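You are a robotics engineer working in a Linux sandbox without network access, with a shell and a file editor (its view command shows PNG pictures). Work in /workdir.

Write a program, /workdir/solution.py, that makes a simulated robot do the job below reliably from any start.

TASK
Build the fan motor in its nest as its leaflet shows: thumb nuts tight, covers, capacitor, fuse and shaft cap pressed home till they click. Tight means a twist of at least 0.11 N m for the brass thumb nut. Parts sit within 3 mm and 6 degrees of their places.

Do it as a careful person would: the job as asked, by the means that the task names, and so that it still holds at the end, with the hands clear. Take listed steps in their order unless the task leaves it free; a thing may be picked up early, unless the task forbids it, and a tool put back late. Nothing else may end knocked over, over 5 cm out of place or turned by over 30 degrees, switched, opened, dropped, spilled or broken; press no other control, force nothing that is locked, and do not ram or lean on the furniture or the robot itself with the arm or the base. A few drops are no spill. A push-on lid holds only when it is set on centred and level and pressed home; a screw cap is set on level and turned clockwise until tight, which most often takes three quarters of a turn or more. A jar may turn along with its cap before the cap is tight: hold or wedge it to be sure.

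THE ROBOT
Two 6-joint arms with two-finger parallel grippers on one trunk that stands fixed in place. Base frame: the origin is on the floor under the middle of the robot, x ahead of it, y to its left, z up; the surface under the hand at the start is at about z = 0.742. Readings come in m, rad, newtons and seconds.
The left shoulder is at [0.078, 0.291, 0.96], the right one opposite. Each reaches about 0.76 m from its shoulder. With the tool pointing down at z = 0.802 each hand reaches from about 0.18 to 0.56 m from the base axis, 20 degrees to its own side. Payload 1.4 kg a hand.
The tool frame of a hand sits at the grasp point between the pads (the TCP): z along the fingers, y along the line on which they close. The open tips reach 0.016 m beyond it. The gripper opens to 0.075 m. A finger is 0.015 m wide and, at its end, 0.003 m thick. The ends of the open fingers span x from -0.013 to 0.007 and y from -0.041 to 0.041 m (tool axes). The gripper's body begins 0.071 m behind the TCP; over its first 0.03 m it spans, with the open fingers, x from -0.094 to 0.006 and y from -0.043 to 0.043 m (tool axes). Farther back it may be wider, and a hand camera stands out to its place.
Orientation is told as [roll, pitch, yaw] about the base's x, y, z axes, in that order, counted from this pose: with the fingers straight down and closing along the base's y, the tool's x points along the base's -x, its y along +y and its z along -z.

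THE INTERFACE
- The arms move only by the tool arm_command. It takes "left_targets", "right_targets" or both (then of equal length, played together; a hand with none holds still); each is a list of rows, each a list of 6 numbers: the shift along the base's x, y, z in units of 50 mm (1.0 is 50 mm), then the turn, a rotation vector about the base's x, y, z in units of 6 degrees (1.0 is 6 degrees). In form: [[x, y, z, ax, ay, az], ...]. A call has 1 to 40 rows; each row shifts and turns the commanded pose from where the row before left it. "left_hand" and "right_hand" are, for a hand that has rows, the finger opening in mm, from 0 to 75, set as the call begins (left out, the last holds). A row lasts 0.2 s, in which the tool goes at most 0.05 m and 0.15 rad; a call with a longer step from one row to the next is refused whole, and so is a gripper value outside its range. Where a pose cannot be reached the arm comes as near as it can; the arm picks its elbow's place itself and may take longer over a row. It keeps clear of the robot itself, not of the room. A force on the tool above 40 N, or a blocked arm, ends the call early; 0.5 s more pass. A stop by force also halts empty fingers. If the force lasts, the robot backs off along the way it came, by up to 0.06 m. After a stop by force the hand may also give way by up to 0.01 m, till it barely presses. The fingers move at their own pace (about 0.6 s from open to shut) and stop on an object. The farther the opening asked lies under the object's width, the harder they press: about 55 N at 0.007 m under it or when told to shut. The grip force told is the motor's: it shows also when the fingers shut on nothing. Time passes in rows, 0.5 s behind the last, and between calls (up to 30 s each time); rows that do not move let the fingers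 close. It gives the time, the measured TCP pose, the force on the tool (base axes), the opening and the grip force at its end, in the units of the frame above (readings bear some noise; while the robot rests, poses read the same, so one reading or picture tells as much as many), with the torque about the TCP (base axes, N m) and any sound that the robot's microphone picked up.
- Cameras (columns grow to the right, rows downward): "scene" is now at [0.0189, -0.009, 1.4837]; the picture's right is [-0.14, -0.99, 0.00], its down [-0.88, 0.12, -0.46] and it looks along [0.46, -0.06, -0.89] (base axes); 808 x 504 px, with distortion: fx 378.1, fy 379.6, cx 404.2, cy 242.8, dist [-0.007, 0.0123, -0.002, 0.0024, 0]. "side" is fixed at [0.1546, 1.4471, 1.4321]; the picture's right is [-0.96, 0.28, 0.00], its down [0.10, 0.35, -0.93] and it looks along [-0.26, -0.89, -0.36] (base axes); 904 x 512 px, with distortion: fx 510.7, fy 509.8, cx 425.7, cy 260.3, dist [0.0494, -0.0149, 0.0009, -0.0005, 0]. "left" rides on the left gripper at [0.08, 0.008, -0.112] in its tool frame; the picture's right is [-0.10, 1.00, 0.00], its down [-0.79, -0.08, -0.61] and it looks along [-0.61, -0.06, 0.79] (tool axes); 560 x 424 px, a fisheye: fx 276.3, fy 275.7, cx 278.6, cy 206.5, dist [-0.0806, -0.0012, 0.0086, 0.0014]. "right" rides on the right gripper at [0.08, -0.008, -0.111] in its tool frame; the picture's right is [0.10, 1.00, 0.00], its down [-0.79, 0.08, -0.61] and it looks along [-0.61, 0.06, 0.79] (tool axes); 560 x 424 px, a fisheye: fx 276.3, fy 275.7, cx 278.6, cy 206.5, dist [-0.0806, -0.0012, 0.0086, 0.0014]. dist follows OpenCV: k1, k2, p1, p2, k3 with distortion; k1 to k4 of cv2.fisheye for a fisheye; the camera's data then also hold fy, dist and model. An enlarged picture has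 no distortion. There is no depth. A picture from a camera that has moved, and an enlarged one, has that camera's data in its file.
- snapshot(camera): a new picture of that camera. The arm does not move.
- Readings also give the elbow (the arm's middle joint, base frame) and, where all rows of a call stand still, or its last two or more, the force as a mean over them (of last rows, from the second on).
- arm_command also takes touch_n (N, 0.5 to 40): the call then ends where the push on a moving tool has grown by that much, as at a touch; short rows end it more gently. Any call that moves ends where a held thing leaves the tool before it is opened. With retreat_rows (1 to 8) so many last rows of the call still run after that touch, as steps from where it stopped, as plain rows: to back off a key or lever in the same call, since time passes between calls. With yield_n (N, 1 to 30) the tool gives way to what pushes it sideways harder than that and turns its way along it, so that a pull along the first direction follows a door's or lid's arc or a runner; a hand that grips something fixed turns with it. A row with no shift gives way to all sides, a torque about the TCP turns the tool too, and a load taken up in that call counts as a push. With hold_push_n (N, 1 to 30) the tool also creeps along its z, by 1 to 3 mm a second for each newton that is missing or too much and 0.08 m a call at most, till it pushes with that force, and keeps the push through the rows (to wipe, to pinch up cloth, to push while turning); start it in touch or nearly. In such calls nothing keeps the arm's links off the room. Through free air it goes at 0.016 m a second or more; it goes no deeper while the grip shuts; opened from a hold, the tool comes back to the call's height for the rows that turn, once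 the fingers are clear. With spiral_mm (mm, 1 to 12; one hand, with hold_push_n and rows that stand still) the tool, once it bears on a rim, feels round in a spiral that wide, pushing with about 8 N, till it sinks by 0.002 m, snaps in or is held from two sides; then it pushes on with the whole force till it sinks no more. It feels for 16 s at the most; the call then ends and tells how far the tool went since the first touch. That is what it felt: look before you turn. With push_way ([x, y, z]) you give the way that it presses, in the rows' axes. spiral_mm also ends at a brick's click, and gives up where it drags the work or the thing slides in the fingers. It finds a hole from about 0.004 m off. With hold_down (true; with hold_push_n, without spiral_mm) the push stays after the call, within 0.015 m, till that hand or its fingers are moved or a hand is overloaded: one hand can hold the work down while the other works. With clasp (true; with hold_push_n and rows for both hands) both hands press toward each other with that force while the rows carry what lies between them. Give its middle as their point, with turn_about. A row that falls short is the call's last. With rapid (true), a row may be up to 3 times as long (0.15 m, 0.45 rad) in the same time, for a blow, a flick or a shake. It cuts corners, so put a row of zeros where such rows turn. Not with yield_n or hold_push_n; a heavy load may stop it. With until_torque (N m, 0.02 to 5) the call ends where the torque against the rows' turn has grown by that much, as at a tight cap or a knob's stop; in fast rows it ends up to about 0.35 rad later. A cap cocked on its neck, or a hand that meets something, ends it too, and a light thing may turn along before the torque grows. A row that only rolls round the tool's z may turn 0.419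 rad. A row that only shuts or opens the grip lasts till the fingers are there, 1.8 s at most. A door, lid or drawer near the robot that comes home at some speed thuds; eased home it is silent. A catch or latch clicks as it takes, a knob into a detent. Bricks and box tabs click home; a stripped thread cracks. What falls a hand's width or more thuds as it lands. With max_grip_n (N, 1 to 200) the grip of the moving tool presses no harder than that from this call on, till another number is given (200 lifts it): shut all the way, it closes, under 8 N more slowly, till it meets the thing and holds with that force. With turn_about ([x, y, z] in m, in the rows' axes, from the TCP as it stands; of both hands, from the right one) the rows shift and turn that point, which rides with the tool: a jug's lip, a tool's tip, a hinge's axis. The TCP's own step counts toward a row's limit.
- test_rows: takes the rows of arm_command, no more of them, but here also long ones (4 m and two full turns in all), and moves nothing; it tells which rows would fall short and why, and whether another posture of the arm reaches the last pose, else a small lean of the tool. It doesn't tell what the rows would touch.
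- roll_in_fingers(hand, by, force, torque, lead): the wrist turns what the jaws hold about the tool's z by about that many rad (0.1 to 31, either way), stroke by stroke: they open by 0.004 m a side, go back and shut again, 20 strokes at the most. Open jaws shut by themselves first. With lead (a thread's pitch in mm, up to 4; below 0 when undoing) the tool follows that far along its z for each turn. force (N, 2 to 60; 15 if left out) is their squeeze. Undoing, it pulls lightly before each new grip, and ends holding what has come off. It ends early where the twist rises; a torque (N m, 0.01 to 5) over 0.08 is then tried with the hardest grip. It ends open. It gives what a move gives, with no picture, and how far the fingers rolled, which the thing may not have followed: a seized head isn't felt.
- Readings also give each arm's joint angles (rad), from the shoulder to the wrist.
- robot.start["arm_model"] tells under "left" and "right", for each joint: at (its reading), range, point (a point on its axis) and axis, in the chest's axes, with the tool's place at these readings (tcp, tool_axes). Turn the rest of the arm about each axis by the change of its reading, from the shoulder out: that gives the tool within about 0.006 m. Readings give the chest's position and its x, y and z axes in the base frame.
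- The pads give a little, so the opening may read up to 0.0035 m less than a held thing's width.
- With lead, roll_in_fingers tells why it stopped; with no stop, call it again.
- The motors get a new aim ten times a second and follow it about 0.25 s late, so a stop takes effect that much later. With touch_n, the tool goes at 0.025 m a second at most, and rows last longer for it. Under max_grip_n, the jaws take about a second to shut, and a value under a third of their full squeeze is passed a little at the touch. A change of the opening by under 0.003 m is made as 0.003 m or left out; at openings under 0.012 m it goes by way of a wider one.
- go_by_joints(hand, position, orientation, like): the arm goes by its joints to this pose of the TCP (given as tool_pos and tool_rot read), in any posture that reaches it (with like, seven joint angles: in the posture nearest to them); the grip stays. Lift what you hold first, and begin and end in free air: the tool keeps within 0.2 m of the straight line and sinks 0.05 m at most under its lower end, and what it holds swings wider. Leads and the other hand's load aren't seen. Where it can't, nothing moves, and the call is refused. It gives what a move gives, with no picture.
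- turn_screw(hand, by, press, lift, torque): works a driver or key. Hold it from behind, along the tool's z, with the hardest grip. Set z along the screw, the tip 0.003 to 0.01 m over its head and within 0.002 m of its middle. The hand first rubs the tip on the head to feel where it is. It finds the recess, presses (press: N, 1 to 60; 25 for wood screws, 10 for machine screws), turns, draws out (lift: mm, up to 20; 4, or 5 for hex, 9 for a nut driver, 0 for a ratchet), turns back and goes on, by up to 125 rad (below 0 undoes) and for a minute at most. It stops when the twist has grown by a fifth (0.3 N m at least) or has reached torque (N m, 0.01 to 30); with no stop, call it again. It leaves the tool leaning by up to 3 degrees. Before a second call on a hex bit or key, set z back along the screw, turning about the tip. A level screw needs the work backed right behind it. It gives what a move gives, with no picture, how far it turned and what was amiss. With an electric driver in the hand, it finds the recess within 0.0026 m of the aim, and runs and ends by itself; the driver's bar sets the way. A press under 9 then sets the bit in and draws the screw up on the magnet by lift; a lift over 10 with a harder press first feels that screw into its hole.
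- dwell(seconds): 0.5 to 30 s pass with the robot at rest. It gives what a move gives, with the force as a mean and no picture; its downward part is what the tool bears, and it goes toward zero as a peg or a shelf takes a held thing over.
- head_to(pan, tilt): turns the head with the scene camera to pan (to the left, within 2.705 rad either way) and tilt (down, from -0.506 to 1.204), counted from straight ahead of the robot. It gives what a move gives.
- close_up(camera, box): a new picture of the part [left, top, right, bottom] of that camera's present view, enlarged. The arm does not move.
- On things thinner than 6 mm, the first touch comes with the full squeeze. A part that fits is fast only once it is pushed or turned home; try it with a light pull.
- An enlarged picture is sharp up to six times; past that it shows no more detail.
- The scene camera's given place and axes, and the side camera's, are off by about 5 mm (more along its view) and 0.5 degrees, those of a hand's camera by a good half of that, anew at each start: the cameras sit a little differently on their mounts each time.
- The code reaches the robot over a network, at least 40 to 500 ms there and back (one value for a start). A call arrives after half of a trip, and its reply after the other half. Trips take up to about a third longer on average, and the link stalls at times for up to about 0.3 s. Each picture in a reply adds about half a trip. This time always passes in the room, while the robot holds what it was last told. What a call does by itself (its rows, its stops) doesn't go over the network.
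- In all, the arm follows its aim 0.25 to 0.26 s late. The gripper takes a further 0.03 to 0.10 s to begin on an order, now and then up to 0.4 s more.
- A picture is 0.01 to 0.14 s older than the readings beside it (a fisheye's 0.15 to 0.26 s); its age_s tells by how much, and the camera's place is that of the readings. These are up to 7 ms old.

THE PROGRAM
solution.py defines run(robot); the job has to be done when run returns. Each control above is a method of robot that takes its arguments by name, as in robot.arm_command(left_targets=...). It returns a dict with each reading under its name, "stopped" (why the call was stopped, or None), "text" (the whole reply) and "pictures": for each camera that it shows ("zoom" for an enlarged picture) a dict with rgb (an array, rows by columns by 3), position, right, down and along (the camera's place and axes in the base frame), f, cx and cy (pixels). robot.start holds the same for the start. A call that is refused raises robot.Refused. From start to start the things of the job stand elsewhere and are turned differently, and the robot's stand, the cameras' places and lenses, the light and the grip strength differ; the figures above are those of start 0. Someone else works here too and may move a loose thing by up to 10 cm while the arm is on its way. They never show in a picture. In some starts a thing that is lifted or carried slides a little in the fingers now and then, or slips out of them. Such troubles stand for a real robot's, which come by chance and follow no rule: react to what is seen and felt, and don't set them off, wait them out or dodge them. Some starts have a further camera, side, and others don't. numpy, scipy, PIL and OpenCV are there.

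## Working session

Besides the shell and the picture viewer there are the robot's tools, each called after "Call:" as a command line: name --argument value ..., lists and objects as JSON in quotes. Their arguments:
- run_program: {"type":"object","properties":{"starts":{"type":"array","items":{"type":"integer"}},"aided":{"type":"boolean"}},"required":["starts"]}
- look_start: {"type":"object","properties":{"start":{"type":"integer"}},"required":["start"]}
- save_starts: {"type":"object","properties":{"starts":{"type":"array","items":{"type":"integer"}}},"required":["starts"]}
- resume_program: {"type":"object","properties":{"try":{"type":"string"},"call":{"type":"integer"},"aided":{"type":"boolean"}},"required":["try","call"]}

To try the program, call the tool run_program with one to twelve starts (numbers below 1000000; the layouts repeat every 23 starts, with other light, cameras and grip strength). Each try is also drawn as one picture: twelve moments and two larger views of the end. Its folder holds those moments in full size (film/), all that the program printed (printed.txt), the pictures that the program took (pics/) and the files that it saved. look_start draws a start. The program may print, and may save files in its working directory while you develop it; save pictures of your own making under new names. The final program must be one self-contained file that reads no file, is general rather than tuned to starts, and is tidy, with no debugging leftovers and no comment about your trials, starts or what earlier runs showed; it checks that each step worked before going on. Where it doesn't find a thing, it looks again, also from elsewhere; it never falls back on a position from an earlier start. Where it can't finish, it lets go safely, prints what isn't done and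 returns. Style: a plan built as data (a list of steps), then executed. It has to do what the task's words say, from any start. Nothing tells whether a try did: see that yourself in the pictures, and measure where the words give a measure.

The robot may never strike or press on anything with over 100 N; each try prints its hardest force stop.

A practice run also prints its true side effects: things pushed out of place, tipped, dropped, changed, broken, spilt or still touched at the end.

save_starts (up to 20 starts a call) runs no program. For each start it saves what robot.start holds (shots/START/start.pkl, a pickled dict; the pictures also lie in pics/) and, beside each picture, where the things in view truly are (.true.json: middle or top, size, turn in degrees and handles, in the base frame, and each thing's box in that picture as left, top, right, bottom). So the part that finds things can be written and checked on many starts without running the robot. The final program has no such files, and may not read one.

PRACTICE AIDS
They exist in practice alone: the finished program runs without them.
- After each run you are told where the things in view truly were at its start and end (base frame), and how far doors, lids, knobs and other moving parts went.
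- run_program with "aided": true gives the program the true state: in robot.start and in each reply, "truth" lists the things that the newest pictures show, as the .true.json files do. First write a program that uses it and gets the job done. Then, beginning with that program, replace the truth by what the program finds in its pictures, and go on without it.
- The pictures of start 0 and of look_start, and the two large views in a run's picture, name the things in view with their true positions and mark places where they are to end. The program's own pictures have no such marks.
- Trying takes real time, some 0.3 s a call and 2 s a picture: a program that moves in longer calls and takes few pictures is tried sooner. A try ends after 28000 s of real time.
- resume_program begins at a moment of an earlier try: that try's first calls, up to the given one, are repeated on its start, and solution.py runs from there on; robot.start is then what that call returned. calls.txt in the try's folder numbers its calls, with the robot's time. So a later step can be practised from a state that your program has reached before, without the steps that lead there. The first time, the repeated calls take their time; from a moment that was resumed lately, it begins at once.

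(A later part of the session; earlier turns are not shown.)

```bash
cd /workdir && cat src/00_head.py src/45_arm.py src/50_hand.py src/65_travel.py
```

```text
"""Builds the fan motor in its nest, step by step as the leaflet shows.

Every thing is a small set of solids whose edges are fitted to enlarged pictures. The head camera
maps the table, the hand cameras guide each grasp and each fit, and every fit also corrects a model
of the arm's own errors. Parts are set by position, pressed by force, and checked by eye.
"""
import functools
import itertools
from dataclasses import dataclass

import cv2
import numpy as np
from scipy.spatial import ConvexHull, cKDTree
from scipy.spatial.transform import Rotation

MM = 1e-3
DEG = np.pi / 180
UP = np.array([0.0, 0.0, 1.0])
TABLE_Z = 0.742


class Trouble(Exception):
    """A step did not work out."""


# ---------------------------------------------------------------- poses

def unit(v):
    return v / np.maximum(np.linalg.norm(v, axis=-1, keepdims=True), 1e-12)


def pose(place=(0, 0, 0), turn=None):
    out = np.eye(4)
    out[:3, 3] = place
    if turn is not None:
        out[:3, :3] = turn
    return out


def spin(axis, angle):
    """Rotation matrices about a coordinate axis; the angle may be an array."""
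    c, s = np.cos(angle), np.sin(angle)
    i, j = (axis + 1) % 3, (axis + 2) % 3
    out = np.zeros(np.shape(angle) + (3, 3))
    out[..., axis, axis] = 1
    out[..., i, i], out[..., i, j], out[..., j, i], out[..., j, j] = c, -s, s, c
    return out


def turn_of(vector):
    return cv2.Rodrigues(np.asarray(vector, float))[0]


def vector_of(turn):
    return Rotation.from_matrix(turn[..., :3, :3]).as_rotvec()


def inverse(T):
    return np.linalg.inv(T)


def carry(T, points):
    return points @ T[:3, :3].T + T[:3, 3]


def motion(twist, about):
    """The rigid motion that turns by twist[3:] about a point and shifts it by twist[:3]."""
    turn = turn_of(twist[3:])
    return pose(about - turn @ about + twist[:3], turn)


def twist_of(T, about):
    return np.r_[carry(T, about) - about, vector_of(T)]


def moved(T, shift):
    return pose(shift) @ T


def angle_between(a, b):
    return np.arccos(np.clip(unit(a) @ unit(b), -1, 1))


def turn_onto(a, b):
    """The least rotation that takes direction a to direction b."""
    return turn_of(unit(np.cross(a, b)) * angle_between(a, b))


def heading(direction):
    return np.arctan2(direction[1], direction[0])


def wrap(angle, period=2 * np.pi):
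    return (angle + period / 2) % period - period / 2


def spread(shift, turn):
    """A diagonal covariance of a twist from its deviations in mm and degrees."""
    return np.diag(np.r_[np.broadcast_to(shift, 3) * MM, np.broadcast_to(turn, 3) * DEG] ** 2)



# ---------------------------------------------------------------- an arm

class Arm:
    """An arm's joints, from the base to the wrist's roll, and its commands."""

    LINKS = [(2, (0.02, 0, 0)), (1, (0, 0, 0.264)), (1, (0.245, 0, 0.06)), (1, (0.074, 0, 0)),
             (2, (0, 0, 0)), (0, (0.1662, 0, -0.044))]
    TOOL = spin(1, np.pi / 2)
    LOW = np.array([-1.9, -0.7, -1.17, -1.53, -1.53, -2.05])
    HIGH = np.array([1.9, 2.0, 1.47, 1.53, 1.53, 2.05])
    STIFFNESS = np.array([80, 80, 80, 10, 10, 10.0])

    def __init__(self, robot, side):
        self.robot, self.side = robot, side
        self.sign = 1 if side == "left" else -1
        self.base = np.array([0.06, 0.3 * self.sign, 0.9604])
        self.rest = np.array([1.35 * self.sign, -0.03, 0.21, 1.39, 0, 0])
        self.sounds = ""
        self.read(robot.start)
        self.aim, self.sent = self.q, self.reading

    def read(self, reply):
        turn = Rotation.from_euler("xyz", reply[self.side + "_tool_rot"]).as_matrix() @ np.diag([-1.0, 1, -1])
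        self.reading = pose(reply[self.side + "_tool_pos"], turn)
        self.q = self.solve(self.reading)
        self.wrench = np.r_[reply[self.side + "_ft_force"], reply[self.side + "_torque"]]
        self.width, self.squeeze = reply[self.side + "_gripper_width"], reply[self.side + "_grasp_force"]
        self.sounds += "".join(line for line in reply.get("text", "").splitlines() if line.startswith("heard"))
        self.reply = reply

    def chain(self, q):
        """The places and axes of the joints, the TCP's place last, and the tool's pose."""
        turn, places, axes = np.eye(3), [np.broadcast_to(self.base, q.shape[:-1] + (3,))], []
        for k, (axis, link) in enumerate(self.LINKS):
            turn = turn @ spin(axis, q[..., k])
            axes.append(turn[..., axis])
            places.append(places[-1] + turn @ link)
        tool = np.broadcast_to(np.eye(4), q.shape[:-1] + (4, 4)).copy()
        tool[..., :3, :3], tool[..., :3, 3] = turn @ self.TOOL, places[-1]
        return np.stack(places, -2), np.stack(axes, -2), tool

    def tool(self, q):
        return self.chain(q)[2]

    def solve(self, tool, least_bend=0.0):
        """The joints for tool poses; out of reach, the elbow comes out as straight as it may be."""
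        turn = tool[..., :3, :3] @ self.TOOL.T
        wrist = tool[..., :3, 3] - turn @ self.LINKS[5][1] - self.base
        yaw = np.arctan2(wrist[..., 1], wrist[..., 0])
        turn = spin(2, -yaw) @ turn
        pitch = np.arctan2(-turn[..., 2, 0], turn[..., 0, 0])
        out = np.hypot(wrist[..., 0], wrist[..., 1]) - 0.02 - 0.074 * np.cos(pitch)
        up = wrist[..., 2] + 0.074 * np.sin(pitch)
        upper, fore = 0.264, np.hypot(0.245, 0.06)
        bend = np.arccos(np.clip((out ** 2 + up ** 2 - upper ** 2 - fore ** 2) / (2 * upper * fore), -1, 1))
        bend = np.maximum(bend, least_bend)
        shoulder = np.arctan2(out, up) - np.arctan2(fore * np.sin(bend), upper + fore * np.cos(bend))
        elbow = bend - np.arctan2(0.245, 0.06)
        return np.stack([yaw, shoulder, elbow, pitch - shoulder - elbow, np.arcsin(np.clip(turn[..., 1, 0], -1, 1)),
                         np.arctan2(-turn[..., 1, 2], turn[..., 1, 1])], -1)

    def slack(self, q):
        """How far the joints are from their nearest limit."""
        return np.minimum(q - self.LOW, self.HIGH - q).min(-1)

    def jacobian(self, q, point=(0, 0, 0)):
        places, axes, tool = self.chain(q)
        return np.c_[np.cross(axes, carry(tool, np.array(point)) - places[:-1]), axes].T

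    def forcing(self, q, force, point, torque=(0, 0, 0)):
        """What to add to the joints' aim so that a point of the tool pushes with a force."""
        return self.jacobian(q, point).T @ np.r_[force, torque] / self.STIFFNESS

    def rows(self, aims):
        """Rows of arm_command through these joint aims, with more put in where a step is too long."""
        rows = []
        for aim in aims:
            for count in itertools.count(1):
                poses = np.r_[[self.sent], self.tool(np.linspace(self.aim, aim, count + 1)[1:])]
                shifts = np.diff(poses[:, :3, 3], axis=0)
                turns = vector_of(poses[1:, :3, :3] @ poses[:-1, :3, :3].transpose(0, 2, 1))
                if np.linalg.norm(shifts, axis=1).max() < 0.047 and np.linalg.norm(turns, axis=1).max() < 0.145:
                    break
            rows += np.c_[shifts / 0.05, turns / (6 * DEG)].tolist()
            self.aim, self.sent = aim, poses[-1]
        return rows

    def follow(self, path, opening=None, **options):
        """Runs through joint places, a row each at least; returns why it was stopped, if it was."""
        rows = self.rows(np.clip(path, self.LOW - [0, 0.3, 0.1, 0, 0, 0], self.HIGH))
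        if opening is not None:
            options[self.side + "_hand"] = float(np.clip(opening / MM, 0, 75))
        for k in range(0, len(rows), 40):
            self.read(self.robot.arm_command(**{self.side + "_targets": rows[k:k + 40]}, **options))
            if self.reply["stopped"]:
                self.aim, self.sent = self.q, self.reading
                return self.reply["stopped"]
        return None


# ---------------------------------------------------------------- a hand: an arm with its errors and its camera

class Hand(Arm):
    """Moves and looks in the table's true frame, by what is believed of the arm's errors."""

    FRICTION = np.array([6, 14, -10, 10, 10, 10]) * 1e-3
    DRAG = np.array([4.5, 12, 8, 8, 7, 6]) * 1e-3
    SHAKE = np.array([1.5, 1.5, -1.3, -1.3, 1.1, 1.1, -0.9, -0.9, 0.7, 0.7, -0.5, -0.5, 0, 0, 0])
    PLAY = np.array([2, 2.5, 2.5, 2, 1.2, 1]) * 1e-3
    WANDER = np.array([3, 6, 8, 6, 4, 4]) * 1e-3
    CENTRE = np.array([0.5, 0, TABLE_Z])

    def __init__(self, robot, side, belief):
        super().__init__(robot, side)
        self.belief = belief
        first = robot.start["pictures"][side]
        self.lens = {key: first[key] for key in ("f", "cx", "cy", "dist")}
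        self.offsets, self.wander, self.play, self.mount = ((side, n) for n in ("offsets", "wander", "play", "mount"))
        self.errors = ["stand", self.offsets, self.wander, self.play, self.mount]
        belief.set(self.offsets, np.zeros(6), np.diag(np.array([0.025, 0.025, 0.04, 0.06, 0.04, 0.05]) ** 2))
        belief.set(self.wander, np.zeros(6), np.diag(self.WANDER ** 2))
        belief.set(self.play, np.zeros(6), np.diag(self.PLAY ** 2))
        belief.set(self.mount, inverse(self.reading) @ camera_of(first), spread(3, 0.4))
        self.trim, self.burden = np.zeros(6), None
        self.calibrated = False

    def error(self):
        return self.belief[self.offsets] + self.belief[self.wander] + self.belief[self.play]

    def true(self, q=None):
        """The tool's true pose at these joint readings, or now."""
        return motion(self.belief["stand"], self.CENTRE) @ self.tool((self.q if q is None else q) + self.error())

    def joints(self, tools):
        """The joint readings at which the tool truly has these poses."""
        error = self.error()
        least_bend = np.arctan2(0.245, 0.06) + self.LOW[2] + error[2]
        return self.solve(inverse(motion(self.belief["stand"], self.CENTRE)) @ tools, max(least_bend, 0.1)) - error

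    def reaches(self, tools, margin=0.06):
        q = self.joints(tools)
        return (self.slack(q) > margin) & (q[..., 2] + self.error()[2] > self.LOW[2])

    def camera(self):
        return self.true() @ self.belief[self.mount]

    def picture(self, points, margin):
        """An enlarged view of some points and of a margin (m) round them."""
        local = carry(inverse(self.camera()), points)
        angle = np.minimum(np.arctan2(np.linalg.norm(local[:, :2], axis=1), local[:, 2]), 1.2)
        radius = self.lens["f"] * angle * (1 + self.lens["dist"][0] * angle ** 2)
        pixels = np.array([self.lens["cx"], self.lens["cy"]]) + unit(local[:, :2]) * radius[:, None]
        pixels = np.clip(pixels, (70, 10), (490, 330))
        half = np.ptp(pixels, axis=0).max() / 2 + self.lens["f"] * margin / np.linalg.norm(local, axis=1).min()
        half = np.clip(half, 45, 165)
        middle = np.clip((pixels.min(0) + pixels.max(0)) / 2, half, (560 - half, 424 - half))
        box = np.r_[middle - half, middle + half].tolist()
        return View(self.robot.close_up(camera=self.side, box=box)["pictures"]["zoom"], self.camera())

    def bias(self, q):
        """What the aim must differ from the joints for the arm to carry itself and its load."""
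        return self.trim + (self.forcing(q, UP * self.burden[0], self.burden[1]) if self.burden else 0)

    def send(self, aims, opening=None, **options):
        """Runs through joint aims, and lets the belief forget what the move has changed."""
        before, swing = self.q, np.ptp(np.r_[[self.q], aims], axis=0)
        stopped = self.follow(aims, opening, **options)
        travel = np.maximum(np.abs(self.q - before), swing - 2 * np.abs(self.FRICTION))
        for name, size, keep in ((self.play, self.PLAY, np.exp(-travel / 0.008)),
                                 (self.wander, self.WANDER, np.full(6, np.exp(-np.linalg.norm(self.q - before) / 1.5)))):
            self.belief.fade(name, keep, size)
        return stopped

    def move(self, path, opening=None, **options):
        return self.send([q + self.bias(q) for q in path], opening, **options)

    def line(self, goal, step, start=None):
        """Joint places along a straight way of the tool."""
        start = self.true() if start is None else start
        twist = twist_of(goal @ inverse(start), start[:3, 3])
        count = int(max(np.linalg.norm(twist[:3]) / step, np.linalg.norm(twist[3:]) / 0.1)) + 1
        return self.joints(np.array([motion(twist * (k + 1) / count, start[:3, 3]) @ start for k in range(count)]))

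    def settle(self, path, opening=None):
        """Runs a path in free air and ends with fading shakes, which take the joints through their friction."""
        if self.move([*path, *(path[-1] + np.outer(self.SHAKE, self.FRICTION))], opening):
            raise Trouble("the arm was stopped on its way: " + str(self.reply["stopped"]))
        miss = path[-1] - self.q
        self.trim += miss * np.clip(np.abs(miss / self.FRICTION) / 2, 0.25, 0.9)

    def glide(self, tool, step=4 * MM):
        """Goes slowly and straight, with a light tremor so that the joints do not trail."""
        path = self.line(tool, step)
        return self.move([*(path + 0.8 * np.outer(np.resize([1, 1, -1, -1], len(path)), self.FRICTION)), path[-1]])

    def rub(self, tool, point, force, lead=()):
        """Bears down lightly at a pose, shaking and circling ever less, so that a held part feels about."""
        q, count = self.joints(tool), len(self.SHAKE)
        circle = spin(2, 1.1 * np.arange(count) + self.reply["time_s"])[:, :, 0] * np.linspace(2, -0.3, count).clip(0)[:, None]
        self.move([*lead, *(q + self.forcing(q, side - UP * force, point) + shake * self.FRICTION
                            for side, shake in zip(circle, self.SHAKE))])

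    def push(self, tool, point, forces):
        """Aims at a pose and pushes a point of the tool straight down on top of that, a row for each force."""
        q = self.joints(tool)
        return self.move([q + self.forcing(q, -UP * force, point) for force in forces])

    def home_in(self, point, place, within):
        for _ in range(3):
            miss = place - carry(self.true(), point)
            if np.linalg.norm(miss) < within or np.linalg.norm(self.wrench[:3]) > 5:
                break
            self.nudge(point, miss)

    def nudge(self, point, shift):
        """Shifts a point of the tool a little by shoulder and wrist alone, while friction holds the rest."""
        joints = [1, 3, 4]
        rates = self.jacobian(self.q + self.error(), point)[:3, joints]
        step = np.zeros(6)
        step[joints] = np.linalg.solve(rates.T @ rates + 0.015 ** 2 * np.eye(3), rates.T @ shift)
        centre, way = self.q + self.bias(self.q), np.sign(step)
        lead = np.maximum((self.aim - centre) * way, self.DRAG)
        aim = np.where(np.abs(step) > 1e-3, centre + way * lead + step, self.aim)
        self.send([(self.aim + aim) / 2, aim])

    def grip(self, opening):
        self.send([self.aim] * 2, opening)

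    def clicked(self):
        return "snap" in self.sounds or "click" in self.sounds


# ---------------------------------------------------------------- getting about

def route(bench, hand, goal, opening):
    """Joint places from here to the goal's that keep the hand and its load off everything."""
    solids = gripper(max(opening or 0, hand.width))
    solids += [Hull(carry(bench.belief[thing], thing.kind.corners) / MM) for thing in bench.things if thing.holder is hand]
    obstacles = bench.obstacles()
    ends = [hand.true(), hand.true(goal)]
    room = 0.025 if hand.calibrated else 0.05
    gaps = [clearance(solids, T, obstacles, room) for T in ends]

    def by_way_of(height, back):
        vias = [moved(T, UP * max(height - T[2, 3], 0) + back * unit((hand.base - T[:3, 3]) * [1, 1, 0])) for T in ends]
        knots = [hand.q, *np.clip(hand.joints(np.array(vias)), hand.LOW + 0.05, hand.HIGH - 0.05), goal]
        return np.vstack([np.linspace(a, b, int(np.abs(b - a).max() / 0.01) + 2)[1:] for a, b in zip(knots, knots[1:])])

    def paced(path):
        """The path in steps that are short near its ends, and how far each lies from the ends."""
        tools = hand.true(np.r_[[hand.q], path])
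        turns = np.linalg.norm(vector_of(tools[1:, :3, :3] @ tools[:-1, :3, :3].transpose(0, 2, 1)), axis=1)
        way = np.cumsum(np.maximum(np.linalg.norm(np.diff(tools[:, :3, 3], axis=0), axis=1), 0.3 * turns))
        pace = np.clip(0.008 + 0.4 * np.minimum(way, way[-1] - way), 0, 0.037)
        rows = np.cumsum(np.diff(way, prepend=0) / pace)
        picks = np.searchsorted(rows, np.linspace(0, rows[-1], int(rows[-1]) + 2)[1:]).clip(0, len(path) - 1)
        return path[picks], np.c_[way, way[-1] - way][picks]

    lowest = min(T[2, 3] for T in ends)
    paths = [paced(by_way_of(lowest + rise, back)) for rise in np.arange(0, 0.25, 0.03) for back in (0, 0.04, 0.1)]
    best = np.inf, None
    for path, away in sorted(paths, key=lambda one: len(one[0])):
        harm = 0
        for T, need in zip(hand.true(path), np.minimum((gaps + 0.25 * away).min(1) - 2 * MM, room)):
            harm += max(0, need - clearance(solids, T, obstacles, room)) ** 2
            if harm > best[0]:
                break
        if harm < best[0]:
            best = harm, path
        if harm == 0:
            break
    return best[1]


def travel(bench, hand, tool, opening=None):
    """Takes the hand through free air to a pose, with the other hand out of the way."""
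    for other in bench.hands:
        if other is not hand:
            park(bench, other)
    hand.settle(route(bench, hand, hand.joints(tool), opening), opening)


def park(bench, hand):
    if np.abs(hand.q - hand.rest).max() > 0.1:
        hand.move(route(bench, hand, hand.rest, None))


def vantage(bench, hand, point, distance, swivel, pitch):
    """A free tool pose from which the hand's camera looks at a point, as near as can be to the one described."""
    radial, mount = heading(point - hand.base), hand.belief[hand.mount]
    tries = np.array(list(itertools.product(np.arange(0, 0.2, 0.03), np.arange(-1.2, 1.3, 0.2), np.arange(-0.3, 1.5, 0.1))))
    tries = tries[np.argsort(np.abs(tries - [0, swivel, pitch]) @ [8, 1, 1])]
    turns = spin(2, radial + tries[:, 1]) @ spin(1, -tries[:, 2]) @ DOWN
    tools = np.tile(np.eye(4), (len(tries), 1, 1))
    tools[:, :3, :3] = turns
    tools[:, :3, 3] = point - turns @ mount[:3, 3] - turns @ mount[:3, 2] * (distance + tries[:, :1])
    obstacles, room = bench.obstacles(), 0.025 if hand.calibrated else 0.055
    for tool in tools[hand.reaches(tools, 0.1)]:
        if clearance(gripper(0.05), tool, obstacles, room) >= room:
            return tool
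    raise Trouble("the hand finds no place to look from")


def calibrate(bench, hand):
    """Learns the arm's errors from a few views of the nest."""
    hand.settle([hand.rest], 75 * MM)
    bench.aim_camera(hand)
    for view in ((0.32, 0, 0), (0.27, -0.9, 0.4), (0.27, 0.9, 0.2)):
        travel(bench, hand, vantage(bench, hand, bench.pose(bench.nest)[:3, 3], *view), 50 * MM)
        bench.orient(hand)
        hand.calibrated = True
```

```bash
cd /workdir && cat src/55_bench.py src/40_belief.py dev/harness.py
```

```text
# ---------------------------------------------------------------- the bench: where things are

@dataclass(eq=False)
class Thing:
    name: str
    kind: Kind
    holder: object = None
    built: bool = False
    lost: bool = True
    strain: object = None


class Bench:
    """The nest, the things round it and the hands. The nest, as first seen, fixes the frame."""

    ON_TABLE = spread((3, 3, 0.3), (0.4, 0.4, 3))

    def __init__(self, robot, names):
        self.robot, self.belief = robot, Belief()
        self.belief.set("stand", np.zeros(6), spread((7, 7, 1), (0.1, 0.1, 0.8)))
        self.hands = [Hand(robot, side, self.belief) for side in ("left", "right")]
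        self.nest = Thing("nest", NEST, built=True)
        self.things = [self.nest, *(Thing(name, KINDS[name]) for name in [*names, "stand"])]
        self.leaflet = self.clutter = self.free = None

    def pose(self, thing):
        return thing.holder.true() @ self.belief[thing] if thing.holder else self.belief[thing]

    def put(self, thing, T, cov, holder=None):
        self.belief.set(thing, T, cov)
        thing.holder, thing.lost, thing.strain = holder, False, np.eye(4)

    def present(self, but=()):
        return [thing for thing in self.things if not thing.lost and thing not in but]

    def bodies(self, things):
        return [(thing.kind.solids, self.pose(thing) @ thing.strain) for thing in things]

    # ------------------------------------------------------------ looking from the head

    def overview(self):
        """The table as the head camera sees it, stitched from four enlarged pictures."""
        height, width = self.robot.start["pictures"]["scene"]["rgb"].shape[:2]
        boxes = [np.array([u, v, u + 1 / 3, v + 1 / 3]) * ([width, height] * 2) for u in (0.17, 0.497) for v in (0.2, 0.525)]
        picture = stitch([self.robot.close_up(camera="scene", box=box.tolist())["pictures"]["zoom"] for box in boxes])
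        return Survey(View(picture, camera_of(picture)), white_balance(picture["rgb"]))

    def survey(self):
        """Finds the nest if it is not known yet, and every loose thing anew."""
        survey = self.overview()
        if self.nest.lost:
            found = survey.find([NEST], [], survey.seen)
            if not found:
                raise Trouble("the nest is not in sight")
            T = found[0].pose
            self.put(self.nest, NEST.resting(T[:3, 3], heading(T[:3, 0]), False), spread(0.01, 0.001))
            self.leaflet = survey.leaflet(found[0].pose)
        loose = [thing for thing in self.things if not thing.built and not thing.holder]
        for thing in loose:
            thing.lost = True
        self.search(survey, loose)
        self.search(survey, [thing for thing in loose if thing.lost], toppled=True)
        self.chart(survey)

    def fixed(self):
        return [([LEAFLET], self.leaflet), ([SHELF], np.eye(4))]

    def search(self, survey, things, toppled=False):
        """Looks for lost things on the table round the nest."""
        area = np.linalg.norm(survey.cells - self.pose(self.nest)[:3, 3], axis=-1) < 0.48
        known = self.bodies(self.present()) + self.fixed()
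        things = list(things)
        for one in survey.find([thing.kind for thing in things], known, area, toppled):
            thing = next(thing for thing in things if thing.kind is one.kind)
            things.remove(thing)
            self.put(thing, one.pose, self.ON_TABLE)

    def chart(self, survey):
        """Notes the free mat, and as clutter whatever else stands on it."""
        view = survey.view
        mat = survey.blur(survey.mat, 2 * MM) > 0.35
        hull = cv2.convexHull(cv2.findNonZero(cv2.erode(np.uint8(mat), np.ones((15, 15)))))
        table = cv2.fillConvexPoly(np.zeros(mat.shape, np.uint8), hull, 1) > 0
        known = cv2.dilate(survey.flatten(view.silhouette(self.bodies(self.present()))), np.ones((11, 11))) > 0
        hidden = cv2.dilate(survey.flatten(view.silhouette(self.fixed())), np.ones((11, 11))) > 0
        bare = np.maximum(survey.mat, survey.likeness(survey.flat, WOOD))
        clutter = (survey.blur(bare, 2 * MM) < 0.25) & table & survey.seen & ~known & ~hidden
        clutter &= np.linalg.norm(survey.cells - self.pose(self.nest)[:3, 3], axis=-1) < 0.55
        cells = survey.cells[::3, ::3][clutter[::3, ::3]]
        heights = np.clip(survey.blur(clutter, 12 * MM)[::3, ::3][clutter[::3, ::3]] * 0.1, 0.015, 0.055)
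        self.clutter = np.vstack([cells + np.outer(heights * share, UP) for share in (0.5, 1)])
        room = cv2.distanceTransform(np.uint8(table & ~clutter & ~hidden & survey.seen), cv2.DIST_L2, 5) * survey.CELL
        even = cv2.erode(np.uint8(mat | known), np.ones((15, 15))) > 0
        self.free = np.c_[survey.cells[::5, ::5][even[::5, ::5]], room[::5, ::5][even[::5, ::5]]]

    # ------------------------------------------------------------ looking from a hand

    def group(self, thing):
        """The thing; the nest comes with the square parts that are built onto it."""
        return [one for one in self.present() if one.built and one.kind.turns] if thing is self.nest else [thing]

    def in_the_way(self, hand, view, thing):
        """The bodies that could hide a part of the thing."""
        def cone(one):
            ray = carry(self.pose(one), one.kind.middle) - view.eye
            return ray, np.arcsin(min(1, one.kind.radius / np.linalg.norm(ray)))

        ray, width = cone(thing)
        near = [one for one in self.present(self.group(thing)) if angle_between(cone(one)[0], ray) < cone(one)[1] + width]
        return self.bodies(near) + [(gripper(hand.width)[:3], hand.true())]

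    def study(self, hand, view, thing, need=0.5):
        """Fits a thing to a hand's picture; if enough of its edges are there, the belief learns from it."""
        view.camera, T = hand.camera(), self.pose(thing)
        about = carry(T, thing.kind.middle)
        rates = self.belief.rates([*hand.errors, thing], lambda: twist_of(
            view.camera @ inverse(hand.camera()) @ self.pose(thing) @ inverse(T), about))
        prior = rates @ self.belief.cov @ rates.T + spread(0.1, 0.1)
        reach = 3 * np.sqrt(np.linalg.eigvalsh(prior[:3, :3])[-1])
        search = reach if reach * view.f / np.linalg.norm(about - view.eye) > 14 else 0
        fit = view.fit(self.bodies(self.group(thing)), self.in_the_way(hand, view, thing), about, prior, search)
        if fit.support < need:
            return False
        ray = np.r_[about - view.eye, 0, 0, 0] * 0.08 * MM / thing.kind.bulk.half.max()
        blur = np.eye(6) + fit.gain @ (spread(0.08, 0.1) + np.outer(ray, ray))
        gain = np.linalg.solve(blur, fit.gain)
        mean = twist_of(fit.motion, about)
        mean = prior @ np.linalg.solve(np.eye(6) + gain @ prior, np.linalg.solve(blur, (np.linalg.inv(prior) + fit.gain) @ mean))
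        self.belief.absorb(rates, prior, mean, gain)
        return True

    def look(self, hand, thing, *others, doubt=None, points=None, margin=10 * MM):
        """Takes a picture of a thing and fits it, and then others; tells whether the thing was there.

        If it does not fit as expected, it is sought once more with `doubt` added to its pose.
        """
        view = hand.picture(carry(self.pose(thing), thing.kind.corners) if points is None else points, margin)
        seen = self.study(hand, view, thing)
        if not seen and doubt is not None:
            self.belief.loosen(thing, doubt)
            seen = self.study(hand, view, thing)
        for other in others:
            self.study(hand, view, other)
        self.view = view
        return seen

    def orient(self, hand):
        """Finds where the hand truly is, by the nest."""
        if not self.look(hand, self.nest):
            self.belief.loosen(hand.wander, np.diag((2 * hand.WANDER) ** 2))
            if not self.look(hand, self.nest):
                raise Trouble("the hand's camera does not find the nest")

    def aim_camera(self, hand):
        """Finds how the camera sits on the hand, by the open fingers."""
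        T = hand.true()
        view = hand.picture(carry(T, np.vstack([wire.corners for wire in OPEN_FINGERS])), 10 * MM)
        rates = self.belief.rates([hand.mount], lambda: twist_of(view.camera @ inverse(hand.camera()), T[:3, 3]))
        prior = rates @ self.belief.cov @ rates.T + spread(0.1, 0.05)
        fit = view.fit([(OPEN_FINGERS, T)], [], T[:3, 3], prior, 10 * MM)
        if fit.support > 0.7:
            self.belief.absorb(rates, prior, twist_of(fit.motion, T[:3, 3]), fit.gain)
        return fit.support > 0.7

    # ------------------------------------------------------------ room

    def obstacles(self, but=()):
        """Points on everything that a hand must keep off, each with the distance to keep from it."""
        clouds = [(carry(self.pose(thing), thing.kind.skin), 0 if thing.built or not thing.kind.holds else 2 * MM)
                  for thing in self.present(but) if not thing.holder]
        clouds += [(carry(self.leaflet, LEAFLET_FACE), 8 * MM), (SHELF_EDGE, 15 * MM), (self.clutter, 3 * MM)]
        return np.vstack([np.c_[points, np.full(len(points), keep)] for points, keep in clouds])


def clearance(solids, T, obstacles, enough=0.03):
    """How far some solids at a pose are from the table and the obstacles, up to `enough`."""
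    gap = enough
    for solid in solids:
        corners = carry(T, solid.corners)
        low, high = corners.min(0) - enough - 0.015, corners.max(0) + enough + 0.015
        near = obstacles[obstacles[:, 2] > low[2]]
        near = near[(near[:, 0] > low[0]) & (near[:, 0] < high[0]) & (near[:, 1] > low[1]) & (near[:, 1] < high[1])]
        gaps = solid.distance((near[:, :3] - T[:3, 3]) @ T[:3, :3]) - near[:, 3]
        gap = min(gap, corners[:, 2].min() - TABLE_Z, gaps.min(initial=enough))
    return gap


# ---------------------------------------------------------------- what is known, and how well

class Belief:
    """One Gaussian over named values: poses (which vary by a twist) and plain vectors."""

    def __init__(self):
        self.values, self.slots, self.cov = {}, {}, np.zeros((0, 0))

    def __getitem__(self, name):
        return self.values[name]

    def set(self, name, value, cov):
        if name not in self.slots:
            self.slots[name] = len(self.cov) + np.arange(len(cov))
            self.cov = np.pad(self.cov, (0, len(cov)))
        slot = self.slots[name]
        self.cov[slot] = self.cov[:, slot] = 0
        self.cov[np.ix_(slot, slot)] = cov
        self.values[name] = value

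    def loosen(self, name, cov):
        self.cov[np.ix_(self.slots[name], self.slots[name])] += cov

    def fade(self, name, keep, size):
        """Lets a vector drift anew about zero, by up to `size`, keeping a share of what it was."""
        slot = self.slots[name]
        self.values[name] = self.values[name] * keep
        self.cov[slot] *= keep[:, None]
        self.cov[:, slot] *= keep
        self.loosen(name, np.diag(size ** 2 * (1 - keep ** 2)))

    @staticmethod
    def nudged(value, step):
        return value + step if value.ndim == 1 else motion(step, value[:3, 3]) @ value

    def rates(self, names, measure):
        """How the vector that `measure` gives changes with the named values."""
        base = measure()
        rates = np.zeros((len(base), len(self.cov)))
        for name in names:
            value, slot = self.values[name], self.slots[name]
            for k, step in zip(slot, np.eye(len(slot)) * 1e-5):
                self.values[name] = self.nudged(value, step)
                rates[:, k] = (measure() - base) / 1e-5
            self.values[name] = value
        return rates

    def absorb(self, rates, prior, mean, gain):
        """Takes in a measurement whose information is `gain` and that drew a quantity to `mean`."""
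        link = self.cov @ rates.T
        step = link @ np.linalg.solve(prior, mean)
        self.cov -= link @ gain @ np.linalg.solve(np.eye(len(prior)) + prior @ gain, link.T)
        self.cov = (self.cov + self.cov.T) / 2
        for name, slot in self.slots.items():
            self.values[name] = self.nudged(self.values[name], step[slot])
"""dev harness: logging, overlays, state pickles"""
import sys,os,pickle,io,types,traceback,time
sys.path.insert(0,'/workdir/dev')
import numpy as np,cv2
np.set_printoptions(precision=1,suppress=True,linewidth=200)
C=types.ModuleType('core');sys.modules['core']=C
_src=open('/workdir/dev/core.py').read();open('core_used.py','w').write(_src);exec(compile(_src,os.path.abspath('core_used.py'),'exec'),C.__dict__)
from core import *
G=types.SimpleNamespace(n=0,t=0,B=None,R=None,truth=None,on=True,hook=None)
LOG=open('log.txt','w',buffering=1)
def log(*a): print(G.n,'%.0fs'%G.t,*a,file=LOG)
class Proxy:
    def __init__(s,r): s._r=r;s.start=r.start;s.Refused=r.Refused
    def __getattr__(s,k):
        f=getattr(s._r,k)
        def g(**kw):
            G.n+=1;r=f(**kw);G.t=r.get('time_s',G.t);G.last=r
            if r.get('truth'):G.truth=r['truth']
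            if r.get('stopped'):log('STOPPED',r['stopped'])
            for line in r.get('text','').split('\n'):
                if line and not line.startswith(('left','right','chest','head pan','time_s','stopped')) and k!='close_up':log('TEXT',line[:260])
            return r
        return g
class P(pickle.Pickler):
    def persistent_id(s,o):
        if isinstance(o,Proxy):return 'robot'
        if isinstance(o,C.Kind):return next(k for k,v in {**KINDS,'nest':NEST}.items() if v is o)
        if isinstance(o,C.View):return 'none'
class U(pickle.Unpickler):
    def persistent_load(s,k): return G.R if k=='robot' else None if k=='none' else {**KINDS,'nest':NEST}[k]
def save(tag,*st):
    with open(f'state_{tag}_{G.n}.pkl','wb') as f:P(f).dump((G.n,G.B,st))
def load(path):
    G.n,G.B,st=U(open(path,'rb')).load()
    for t in G.B.things:
        if t.strain is None:t.strain=np.eye(4)
    for h in G.B.hands:h.__dict__.setdefault('sounds','')
    return st
def rel(T):
    N=G.B.pose(G.B.nest);L=inverse(N)@T;p=L[:3,3]/MM;p[2]=(T[2,3]-TABLE_Z)/MM
    return 'at %s tilt %s yaw %.1f'%(p,np.degrees(L[:2,2]),np.degrees(np.arctan2(L[1,0],L[0,0])))
def held(h): return next((t for t in G.B.things if t.holder is h),None) if G.B else None
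def wrapm(cls,name,after=None,before=None):
    f=getattr(cls,name)
    def g(*a,**k):
        x=before(*a,**k) if before else None
        r=f(*a,**k)
        if after:after(r,x,*a,**k)
        return r
    setattr(cls,name,g)
def a_send(r,x,h,aims,*a,**k):
    if G.B is None or G.B.nest.lost:return
    t=held(h);who=[f.name for f in traceback.extract_stack()[:-2] if f.name not in('g','move','send')][-2:]
    log(' ',h.side[0],'.'.join(who),len(aims),rel(G.B.pose(t)) if t else 'tcp %s'%(h.true()[:3,3]/MM),'F',h.wrench[:3],'w%.1f g%.0f'%(h.width/MM,h.squeeze))
wrapm(C.Hand,'send',a_send)
NL=open('nudge.txt','w',buffering=1)
def a_nudge(r,x,h,point,shift): print(*np.round(np.r_[x[0]*1e3,(x[1]-x[0])*1e3,(h.aim-x[0])*1e3,(h.q-x[0])*1e3,h.bias(h.q)*1e3,shift*1e3,(carry(h.true(),point)-carry(h.true(x[0]),point))*1e3,h.wrench[2]],2),file=NL)
wrapm(C.Hand,'nudge',a_nudge,lambda h,*a:(h.q,h.aim))
def a_fit(r,x,*a,**k): G.fit=r
wrapm(C.View,'fit',a_fit)
def a_study(r,x,B,h,V,t,*a,**k):
    f=G.fit;tw=twist_of(f.motion,f.about)
    log('   see',t.name,'ok' if r else 'NO','sup %.2f n%d'%(f.support,f.count),'d',tw[:3]/MM,tw[3:]/DEG,rel(B.pose(t)) if t is not B.nest else '')
    if not hasattr(V,'im'):V.im=(255*(V.rgb/255.)**.75).astype(np.uint8);pickle.dump((dict(rgb=None,f=V.f,cx=V.centre[0],cy=V.centre[1]),V.camera,h.true(),h.width,t.name,x),open(f'v_{G.n}.pkl','wb'));cv2.imwrite(f'raw_{G.n}.png',V.rgb[...,::-1])
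    cam=V.camera;V.camera=h.camera()
    Pt,_=V.edges(B.bodies(B.group(t)),B.in_the_way(h,V,t),8)
    for u in V.project(Pt):cv2.circle(V.im,tuple(int(round(x*16)) for x in u),18,((255,0,255) if t.holder else (0,255,255)) if r else (255,0,0),-1,cv2.LINE_AA,4)
    V.camera=cam;cv2.imwrite(f'look_{G.n}.jpg',V.im[::-1,::-1,::-1])
wrapm(C.Bench,'study',a_study,lambda B,h,V,t,*a,**k:B.pose(t))
def a_plan(p,x,B,t,*a,**k):
    pit=lambda T:np.arctan2(-T[2,0],-T[2,2])/DEG
    log('PLAN',t.name,p and '%s pitch %.0f>%.0f final %s cost %.1f open %.0f goal %s'%(p.hand.side,pit(B.pose(t)@p.grasp),pit(p.tool),p.final,p.cost,p.opening/MM,rel(p.goal)))
wrapm(C,'plan_carry',a_plan);wrapm(C,'plan_held',a_plan)
C.print=lambda *a:log('PRINT',*a)
def a_over(S,x,B):
    G.S=S;cv2.imwrite(f'over_{G.n}.png',S.view.rgb[...,::-1])
wrapm(C.Bench,'overview',a_over)
def a_survey(r,x,B,*a,**k):
    G.B=B;log('SURVEY lost',[t.name for t in B.things if t.lost])
    V=G.S.view;im=V.rgb.copy()
    for u in V.project(V.edges(B.bodies(B.present()),(),4)[0]):cv2.circle(im,tuple(int(round(x*16)) for x in u),10,(255,0,255),-1,cv2.LINE_AA,4)
    cv2.imwrite(f'survey_{G.n}.jpg',im[...,::-1])
wrapm(C.Bench,'survey',a_survey)
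wrapm(C.Bench,'aim_camera',lambda r,x,B,h:log('mount',r,'%.2f'%G.fit.support,twist_of(G.fit.motion,G.fit.about)*1e3))
def a_cal(r,x,B,h): log('offsets',h.side,h.error()*1e3,'trim',h.trim*1e3)
wrapm(C,'calibrate',a_cal)
wrapm(C,'fetch',lambda p,x,B,t,*a,**k:save('f%02d'%G.k,t,p))
def go(robot,steps,state=None,extra=None):
    G.R=Proxy(robot);k=-1
    try:
        if state:
            import glob
            st=load(glob.glob(f'/workdir/runs/{state[0]}*/state_*_{state[1]}.pkl')[0])
            if st:
                k=G.k=steps[0];steps=steps[1:];f=C.fetch
                def once(*a,**kw): C.fetch=f;return st[1]
                C.fetch=once;C.fit_part(G.B,st[0],PLAN[k])
        else: G.B=C.prepare(G.R)
        for k in steps:
            G.k=k
            save('s%02d'%k);log('==== STEP',k,PLAN[k].part);C.perform(G.B,PLAN[k])
        save('s%02d'%(k+1))
        if extra:extra(G.B)
        print('done',G.n,'calls')
    except Exception as e:
        log(traceback.format_exc());print('FAIL at call',G.n,repr(e)[:200])
```

```bash
cd /workdir && cat src/10_solids.py src/20_models.py
```

```text
# ---------------------------------------------------------------- solids

class Hull:
    """A convex solid round some points (mm). It hides edges and takes up room."""

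    def __init__(self, points):
        self.corners = np.asarray(points, float) * MM
        self.planes = np.unique(ConvexHull(self.corners).equations.round(7), axis=0)
        self.bore = None
        self.bound()

    def bound(self):
        self.middle = (self.corners.min(0) + self.corners.max(0)) / 2
        self.radius = np.linalg.norm(self.corners - self.middle, axis=1).max()

    @staticmethod
    def span(planes, eye, rays):
        """Where each ray from the eye enters and leaves the planes, as fractions of the ray."""
        rate = rays @ planes[:, :3].T
        rate[np.abs(rate) < 1e-12] = 1e-12
        cut = -(planes[:, :3] @ eye + planes[:, 3]) / rate
        return np.where(rate < 0, cut, -9).max(1), np.where(rate > 0, cut, 9).min(1)

    def hides(self, eye, points, slack):
        rays = points - eye
        length = np.linalg.norm(rays, axis=1)
        hidden = np.zeros(len(points), bool)
        near = np.linalg.norm(np.cross(rays, self.middle - eye), axis=1) < self.radius * length
        if near.any():
            enter, leave = self.span(self.planes, eye, rays[near])
            enter, leave = np.maximum(enter, 0), np.minimum(leave, 1)
            inside = np.maximum(leave - enter, 0)
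            if self.bore is not None:
                a, b = self.span(self.bore, eye, rays[near])
                inside -= np.maximum(np.minimum(b, leave) - np.maximum(a, enter), 0)
            hidden[near] = inside * length[near] > slack
        return hidden

    def distance(self, points):
        """A lower bound of the signed distance of points from the solid."""
        out = (points @ self.planes[:, :3].T + self.planes[:, 3]).max(-1)
        if self.bore is not None:
            out = np.maximum(out, -(points @ self.bore[:, :3].T + self.bore[:, 3]).max(-1))
        return out

    def edges(self, eye, step):
        return np.zeros((0, 3)), np.zeros((0, 3))


class Prism(Hull):
    """An upright prism (mm) on a rounded rectangle, or on a circle, with an optional bore.

    `shows` names its usable edges: t(op), b(ottom), s(ides), and T, B for the bore's rims; with o,
    only those on its outline count. `bevel` breaks the outer rims and `mouth` the bore's.
    """

    def __init__(self, half, z, corner=None, bore=0.0, at=(0, 0), bevel=0.0, mouth=0.0, shows="tbsTB"):
        self.half, self.hole = np.broadcast_to(half, 2) * MM, np.broadcast_to(bore, 2) * MM
        self.corner = self.half[0] if corner is None else corner * MM
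        self.hole_corner = 0.1 * MM if np.ndim(bore) else bore * MM
        self.z, self.at = np.array(z) * MM, np.array(at) * MM
        self.bevel, self.mouth, self.shows = bevel * MM, mouth * MM, shows
        self.planes = np.r_[self.walls(self.half, self.corner), [[0, 0, 1, -self.z[1]], [0, 0, -1, self.z[0]]]]
        self.bore = self.walls(self.hole, self.hole_corner) if self.hole.any() else None
        ring = self.outline(self.half, self.corner, 4 * MM)[0]
        self.corners = np.r_[ring + UP * self.z[0], ring + UP * self.z[1]]
        self.bound()

    def walls(self, half, corner):
        count = 24 if corner > 2 * MM else 8
        normal = spin(2, np.arange(count) * 2 * np.pi / count)[:, :, 0]
        return np.c_[normal, -normal[:, :2] @ self.at - np.abs(normal[:, :2]) @ (half - corner) - corner]

    def outline(self, half, corner, step):
        """Points round the outline, about `step` apart, and their outward normals."""
        points, normals = [], []
        centres = (half - corner) * np.array([[1, 1], [-1, 1], [-1, -1], [1, -1]])
        arcs = max(1, round(corner * np.pi / 2 / step))
        for k in range(4):
            normal = spin(2, (k + (np.arange(arcs) + 0.5) / arcs) * np.pi / 2)[:, :2, 0]
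            points.append(centres[k] + corner * normal)
            normals.append(normal)
            side = centres[(k + 1) % 4] - centres[k]
            count = round(np.linalg.norm(side) / step)
            normal = np.tile(spin(2, (k + 1) * np.pi / 2)[:2, 0], (count, 1))
            points.append(centres[k] + corner * normal + np.outer(np.arange(count) + 0.5, side) / max(count, 1))
            normals.append(normal)
        points, normals = np.vstack(points) + self.at, np.vstack(normals)
        return np.c_[points, np.zeros(len(points))], np.c_[normals, np.zeros(len(points))]

    def skin(self):
        """Points all over the solid's faces."""
        step = np.clip(self.half.min() / 3, 3 * MM, 7 * MM)
        heights = np.linspace(*self.z, int(np.ptp(self.z) / step) + 2)
        ring = self.outline(self.half, self.corner, step)[0]
        x, y = (np.linspace(-half, half, int(2 * half / step) + 2) for half in self.half)
        face = np.array([(*(self.at + (a, b)), self.z[1]) for a in x for b in y])
        return np.vstack([face[self.distance(face) < 0.1 * MM], *(ring + UP * z for z in heights)])

    def edges(self, eye, step):
        """Points and tangents of the edges that face the eye."""
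        points, tangents = [np.zeros((0, 3))], [np.zeros((0, 3))]
        for letter, z, cap in (("t", self.z[1], 1), ("b", self.z[0], -1)):
            for name, half, corner, side, bevel in ((letter, self.half, self.corner, 1, self.bevel),
                                                    (letter.upper(), self.hole, self.hole_corner, -1, self.mouth)):
                if name not in self.shows or corner <= 0:
                    continue
                ring, normal = self.outline(half, corner, step)
                ring, wall = ring + UP * z, side * normal
                sight = eye - ring
                flat, steep, slant = cap * sight[:, 2] > 0, (sight * wall).sum(1) > 0, (sight * (wall + cap * UP)).sum(1) > 0
                rims = [(ring - bevel * wall, flat, slant), (ring - bevel * cap * UP, slant, steep)] if bevel else [(ring, flat, steep)]
                for rim, one, other in rims:
                    keep = one ^ other if "o" in self.shows else one | other
                    points.append(rim[keep])
                    tangents.append(np.cross(UP, normal[keep]))
        if "s" in self.shows:
            low, high = self.z + [self.bevel, -self.bevel]
            count = max(1, int((high - low) / step))
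            heights = low + (np.arange(count) + 0.5) / count * (high - low)
            for signs in itertools.product((1, -1), repeat=2):
                centre = self.at + (self.half - self.corner) * signs
                away = eye[:2] - centre
                opening = np.arccos(min(1, self.corner / np.linalg.norm(away)))
                for angle in heading(away) + np.array([opening, -opening]):
                    normal = np.array([np.cos(angle), np.sin(angle)])
                    if (normal * signs >= 0).all():
                        points.append(np.c_[np.tile(centre + self.corner * normal, (count, 1)), heights])
                        tangents.append(np.tile(UP, (count, 1)))
        return np.vstack(points), np.vstack(tangents)


class Wire(Hull):
    """A line of edge (mm) with no body."""

    def __init__(self, points):
        self.corners = np.asarray(points, float) * MM
        self.bound()

    def hides(self, eye, points, slack):
        return np.zeros(len(points), bool)

    def distance(self, points):
        return np.ones(points.shape[:-1])

    def edges(self, eye, step):
        points, tangents = [], []
        for a, b in zip(self.corners, self.corners[1:]):
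            count = max(1, round(np.linalg.norm(b - a) / step))
            points.append(a + np.outer(np.arange(count) + 0.5, b - a) / count)
            tangents.append(np.tile(unit(b - a), (count, 1)))
        return np.vstack(points), np.vstack(tangents)



# ---------------------------------------------------------------- the things of the job

@dataclass(eq=False)
class Kind:
    """A sort of thing. Its z is up when it is built in, from its foot; sizes are in mm."""
    solids: list
    colours: tuple          # dark and bright end of each of its colours, in balanced light
    holds: tuple = ()       # how far down, as heights over its foot, the fingertips may reach; the best first
    jaws: tuple = (0, 0)    # its width there along x and y
    turns: int = 0          # how many turns about z leave it the same; 0 if it is round
    reversible: bool = False
    stands: bool = True     # whether it is likely to be found standing
    lies: bool = False
    marks: tuple = ()       # places, with their normals, that differ in colour and so tell its ends apart
    squash: float = 99.0    # how far under its width the fingers are sent
    thumb: tuple = ()       # the opening with which the fingertips press on it, and at what height
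    weight: float = 0.0     # N

    def __post_init__(self):
        self.corners = np.vstack([solid.corners for solid in self.solids])
        self.height = self.corners[:, 2].max()
        self.middle = UP * self.height / 2
        self.radius = np.linalg.norm(self.corners - self.middle, axis=1).max()
        self.skin = np.vstack([solid.skin() for solid in self.solids if np.ptp(solid.z) > MM])
        self.bulk = max(self.solids, key=lambda solid: solid.half.prod())

    def resting(self, place, yaw, lying):
        """Its pose on the table with its bulk over a place: standing, or lying with its top toward `yaw`."""
        turn = spin(2, yaw) @ spin(1, np.pi / 2 * lying)
        height = self.bulk.half[0] if lying else self.bulk.middle[2]
        return pose(np.r_[place[:2], TABLE_Z + height] - turn @ self.bulk.middle, turn)


def four(x, y):
    return [(x, y), (-x, y), (-x, -y), (x, -y)]


def label(x, y, z):
    """Marks for the large print near the top of a box's two broad faces."""
    return tuple(((side * x, across, up), (side, 0, 0))
                 for side in (1, -1) for across in np.linspace(-y, y, 15) for up in np.linspace(*z, 5))


def cover(colour):
    return Kind([Prism(21, (0, 20.5), bore=19, bevel=0.4, shows="tbs"),
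                 Prism(21, (20.5, 22.5), bore=5.1, bevel=0.4, mouth=0.8, shows="tT"),
                 Prism(11.4, (22, 25), bore=8.7, bevel=0.4, mouth=0.8, shows="tT")],
                (colour,), holds=(10, 14, 17), jaws=(42, 42), thumb=(26, 22.5))


POSTS = four(31.5, 31.5)
MAT = (77, 94, 76)
GREEN = ((48, 59, 47), (92, 112, 91))
BROWN = ((66, 48, 40), (128, 94, 78))
WOOD = ((105, 70, 38), (200, 146, 92))
STEEL = ((115, 110, 102), (215, 210, 204))
PAPER = ((160, 152, 132), (240, 232, 210))
BLACK = ((20, 21, 19), (82, 78, 75))

NEST = Kind([Prism((92.5, 52.4), (0, 9.6), 0.3), Prism((79.9, 39.8), (9.6, 13), 8, shows="t"),
             Prism(10.6, (12.6, 23.1), bore=8.55, bevel=0.4, mouth=0.8, shows="tsT"),
             Prism((12.4, 22.5), (13, 17), 0.3, bore=(9.5, 19.6), at=(66, 0), shows="tbTBo"),
             Prism((10.45, 14.5), (13, 17), 0.3, bore=(7.55, 11.6), at=(-66, 0), shows="tbTBo"),
             *(Prism(6, (13, 49.85), at=at) for at in POSTS),
             *(Prism(2.32, (49.8, 88), at=at, shows="s") for at in POSTS),
             *(Prism(2.5, (88, 100), at=at, bevel=0.8, shows="tso") for at in POSTS),
             *(Prism(2.8, (12.4, 15.1), at=at, shows="t") for at in four(86.2, 46.2)),
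             *(Prism((16.8, 6.4), (9.6, 12.4), 0.3, at=at, shows="") for at in four(75.7, 46.2)),
             *(Prism((6.2, 10.7), (9.6, 12.4), 0.3, at=at, shows="") for at in four(86.3, 29.1))],
            (WOOD, STEEL), turns=1)

KINDS = {
    "stator": Kind([Prism(40, (12, 30), 8.2, bore=23.5), Prism(34.8, (0, 12), bore=26, shows=""),
                    Prism(34.8, (30, 41.5), bore=26, bevel=3, shows="to"),
                    *(Prism(3, (29.9, 30), at=at, shows="t") for at in POSTS)],
                   (((100, 50, 20), (215, 125, 62)), BLACK), holds=(32,), jaws=(69.6, 69.6), turns=4, weight=5.6),
    "shield": Kind([Prism(40, (15.8, 18.8), 8.2, bore=4.8, shows="tb"),
                    Prism(10.55, (18.4, 28.7), bore=8.55, bevel=0.4, mouth=0.8, shows="tsT"),
                    *(Prism(6, (0, 15.8), at=at, bore=2.9, shows="bs") for at in POSTS),
                    *(Prism(2.85, (18.7, 18.8), at=at, shows="t") for at in POSTS),
                    *(Prism(5.2, (18.7, 18.8), at=at, shows="t") for at in ((29, 0), (0, 29), (-29, 0), (0, -29)))],
                   (STEEL,), holds=(20.3,), jaws=(21.1, 21.1), turns=4, weight=0.7),
    "rotor": Kind([Prism(4, (0, 33.3), bevel=1.2, shows="bs"), Prism(22.5, (33.3, 55.6), bevel=1.55),
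                   Prism(4, (54.4, 135), bevel=1.2, shows="ts")],
                  (STEEL,), holds=(68, 90, 112), jaws=(8, 8), lies=True, weight=2.6),
    "blue cover": cover(((25, 42, 62), (88, 118, 168))),
    "black cover": cover(BLACK),
    "felt ring": Kind([Prism(18, (0, 16), bore=11.2, bevel=0.3)], (((115, 106, 82), (228, 210, 168)),),
                      holds=(8, 11), jaws=(36, 36), reversible=True, squash=3.5),
    "capacitor": Kind([Prism((9, 19), (0, 30), 0.9, bevel=0.9)], (BLACK,), holds=(12,), jaws=(18, 38), turns=2, thumb=(0, 30),
                      stands=False, lies=True, marks=label(9, 11, (19, 25))),
    "fuse": Kind([Prism((7, 11), (0, 24), 0.6, bevel=0.6)], (((125, 120, 108), (240, 232, 218)),),
                 holds=(9,), jaws=(14, 22), turns=2, thumb=(0, 24), stands=False, lies=True, marks=label(7, 7, (16.5, 20.5))),
    "shaft cap": Kind([Prism(7.2, (0, 21.5), bevel=0.8)], (((130, 100, 25), (235, 190, 75)),),
                      holds=(6,), jaws=(14.4, 14.4), thumb=(0, 21.5), stands=False, lies=True,
                      marks=tuple(((x, y, 0), -UP) for x, y in four(1.5, 1.5))),
    "spacer": Kind([Prism(8, (0, 12), bore=4.5, bevel=0.4, mouth=0.8, shows="tbsT")], (((55, 16, 12), (175, 76, 65)),),
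                   holds=(3.5,), jaws=(16, 16), reversible=True),
    "nut": Kind([Prism(9, (3.8, 14), bore=2.9, mouth=0.8, shows="tbsT"), Prism(6.6, (0, 3.8), bore=2.9, shows="bs")],
                (((52, 43, 12), (235, 200, 95)),), holds=(4,), jaws=(18, 18)),
    "bush": Kind([Prism(8, (0, 20), bore=4.5, bevel=0.4, mouth=0.8, shows="tbsT")], (((42, 27, 8), (215, 158, 90)),),
                 holds=(12,), jaws=(16, 16), thumb=(10, 20), reversible=True),
    "stand": Kind([Prism(33.4, (0, 7.8), bevel=0.5), Prism(26.1, (7.8, 44.8), bore=4.8, bevel=0.5, shows="tsT")],
                  (WOOD,)),
}

LEAFLET = Hull([(x, y, z) for x in (-215, 215) for y, z in ((0, 0), (160, 260), (165, 0))])
LEAFLET_FACE = np.array([(x, 0.615 * z, z) for x in np.arange(-0.215, 0.22, 0.012) for z in np.arange(0, 0.265, 0.012)])
SHELF = Hull(list(itertools.product((-110, 168), (-435, 435), (800, 863))))
SHELF_EDGE = np.array([(x, y, z) for y in np.arange(-0.435, 0.44, 0.015) for x, z in (
    *((0.168, z) for z in np.linspace(0.8, 0.863, 5)), *((x, 0.863) for x in np.arange(0.033, 0.16, 0.015)))])

FINGER = [(6.5, 0, 16), (-5.5, 0, 16), (6.5, 3, 16), (-5.5, 3, 16), (-19, 0, 0), (-19, 7, 0), (7, 7, 0), (7, 0, -65),
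          (7, 29, -65), (7, 27, -48), (-64, 0, -42), (-64, 26, -42), (-90, 0, -65), (-90, 29, -65)]
FINGERTIPS = np.array([(6.5, 0, 16), (-5.5, 0, 16)]) * MM
PAD = np.array([-1, 0, 10]) * MM
OPEN_FINGERS = [Wire([(x, side * (37.5 + y), z) for x, y, z in line]) for side in (1, -1) for line in (
    [(6.3, 0, 15.6), (-4.5, 0, 15.5), (-12.2, 0, 7.5), (-18.9, 0, -0.6), (-31.8, 0, -20.7), (-45, 0, -40.8)],
    [(7.8, 1.8, 13.6), (7.8, 3, 7.6), (7.9, 4.2, -0.4)])]
HAND_BODY = [Hull(list(itertools.product(*box))) for box in (
    ((-97, 10), (-52, 52), (-64, -102)), ((-80, -8), (-36, 36), (-100, -270)),
    ((0, 80), (-16, 16), (-114, -134)), ((72, 102), (-23, 23), (-107, -138)))]


@functools.lru_cache(None)
def fingers(opening_mm):
    return [Hull([(x, side * (y + opening_mm / 2), z) for x, y, z in FINGER]) for side in (1, -1)]


def gripper(opening):
    return fingers(round(opening / MM)) + HAND_BODY
```

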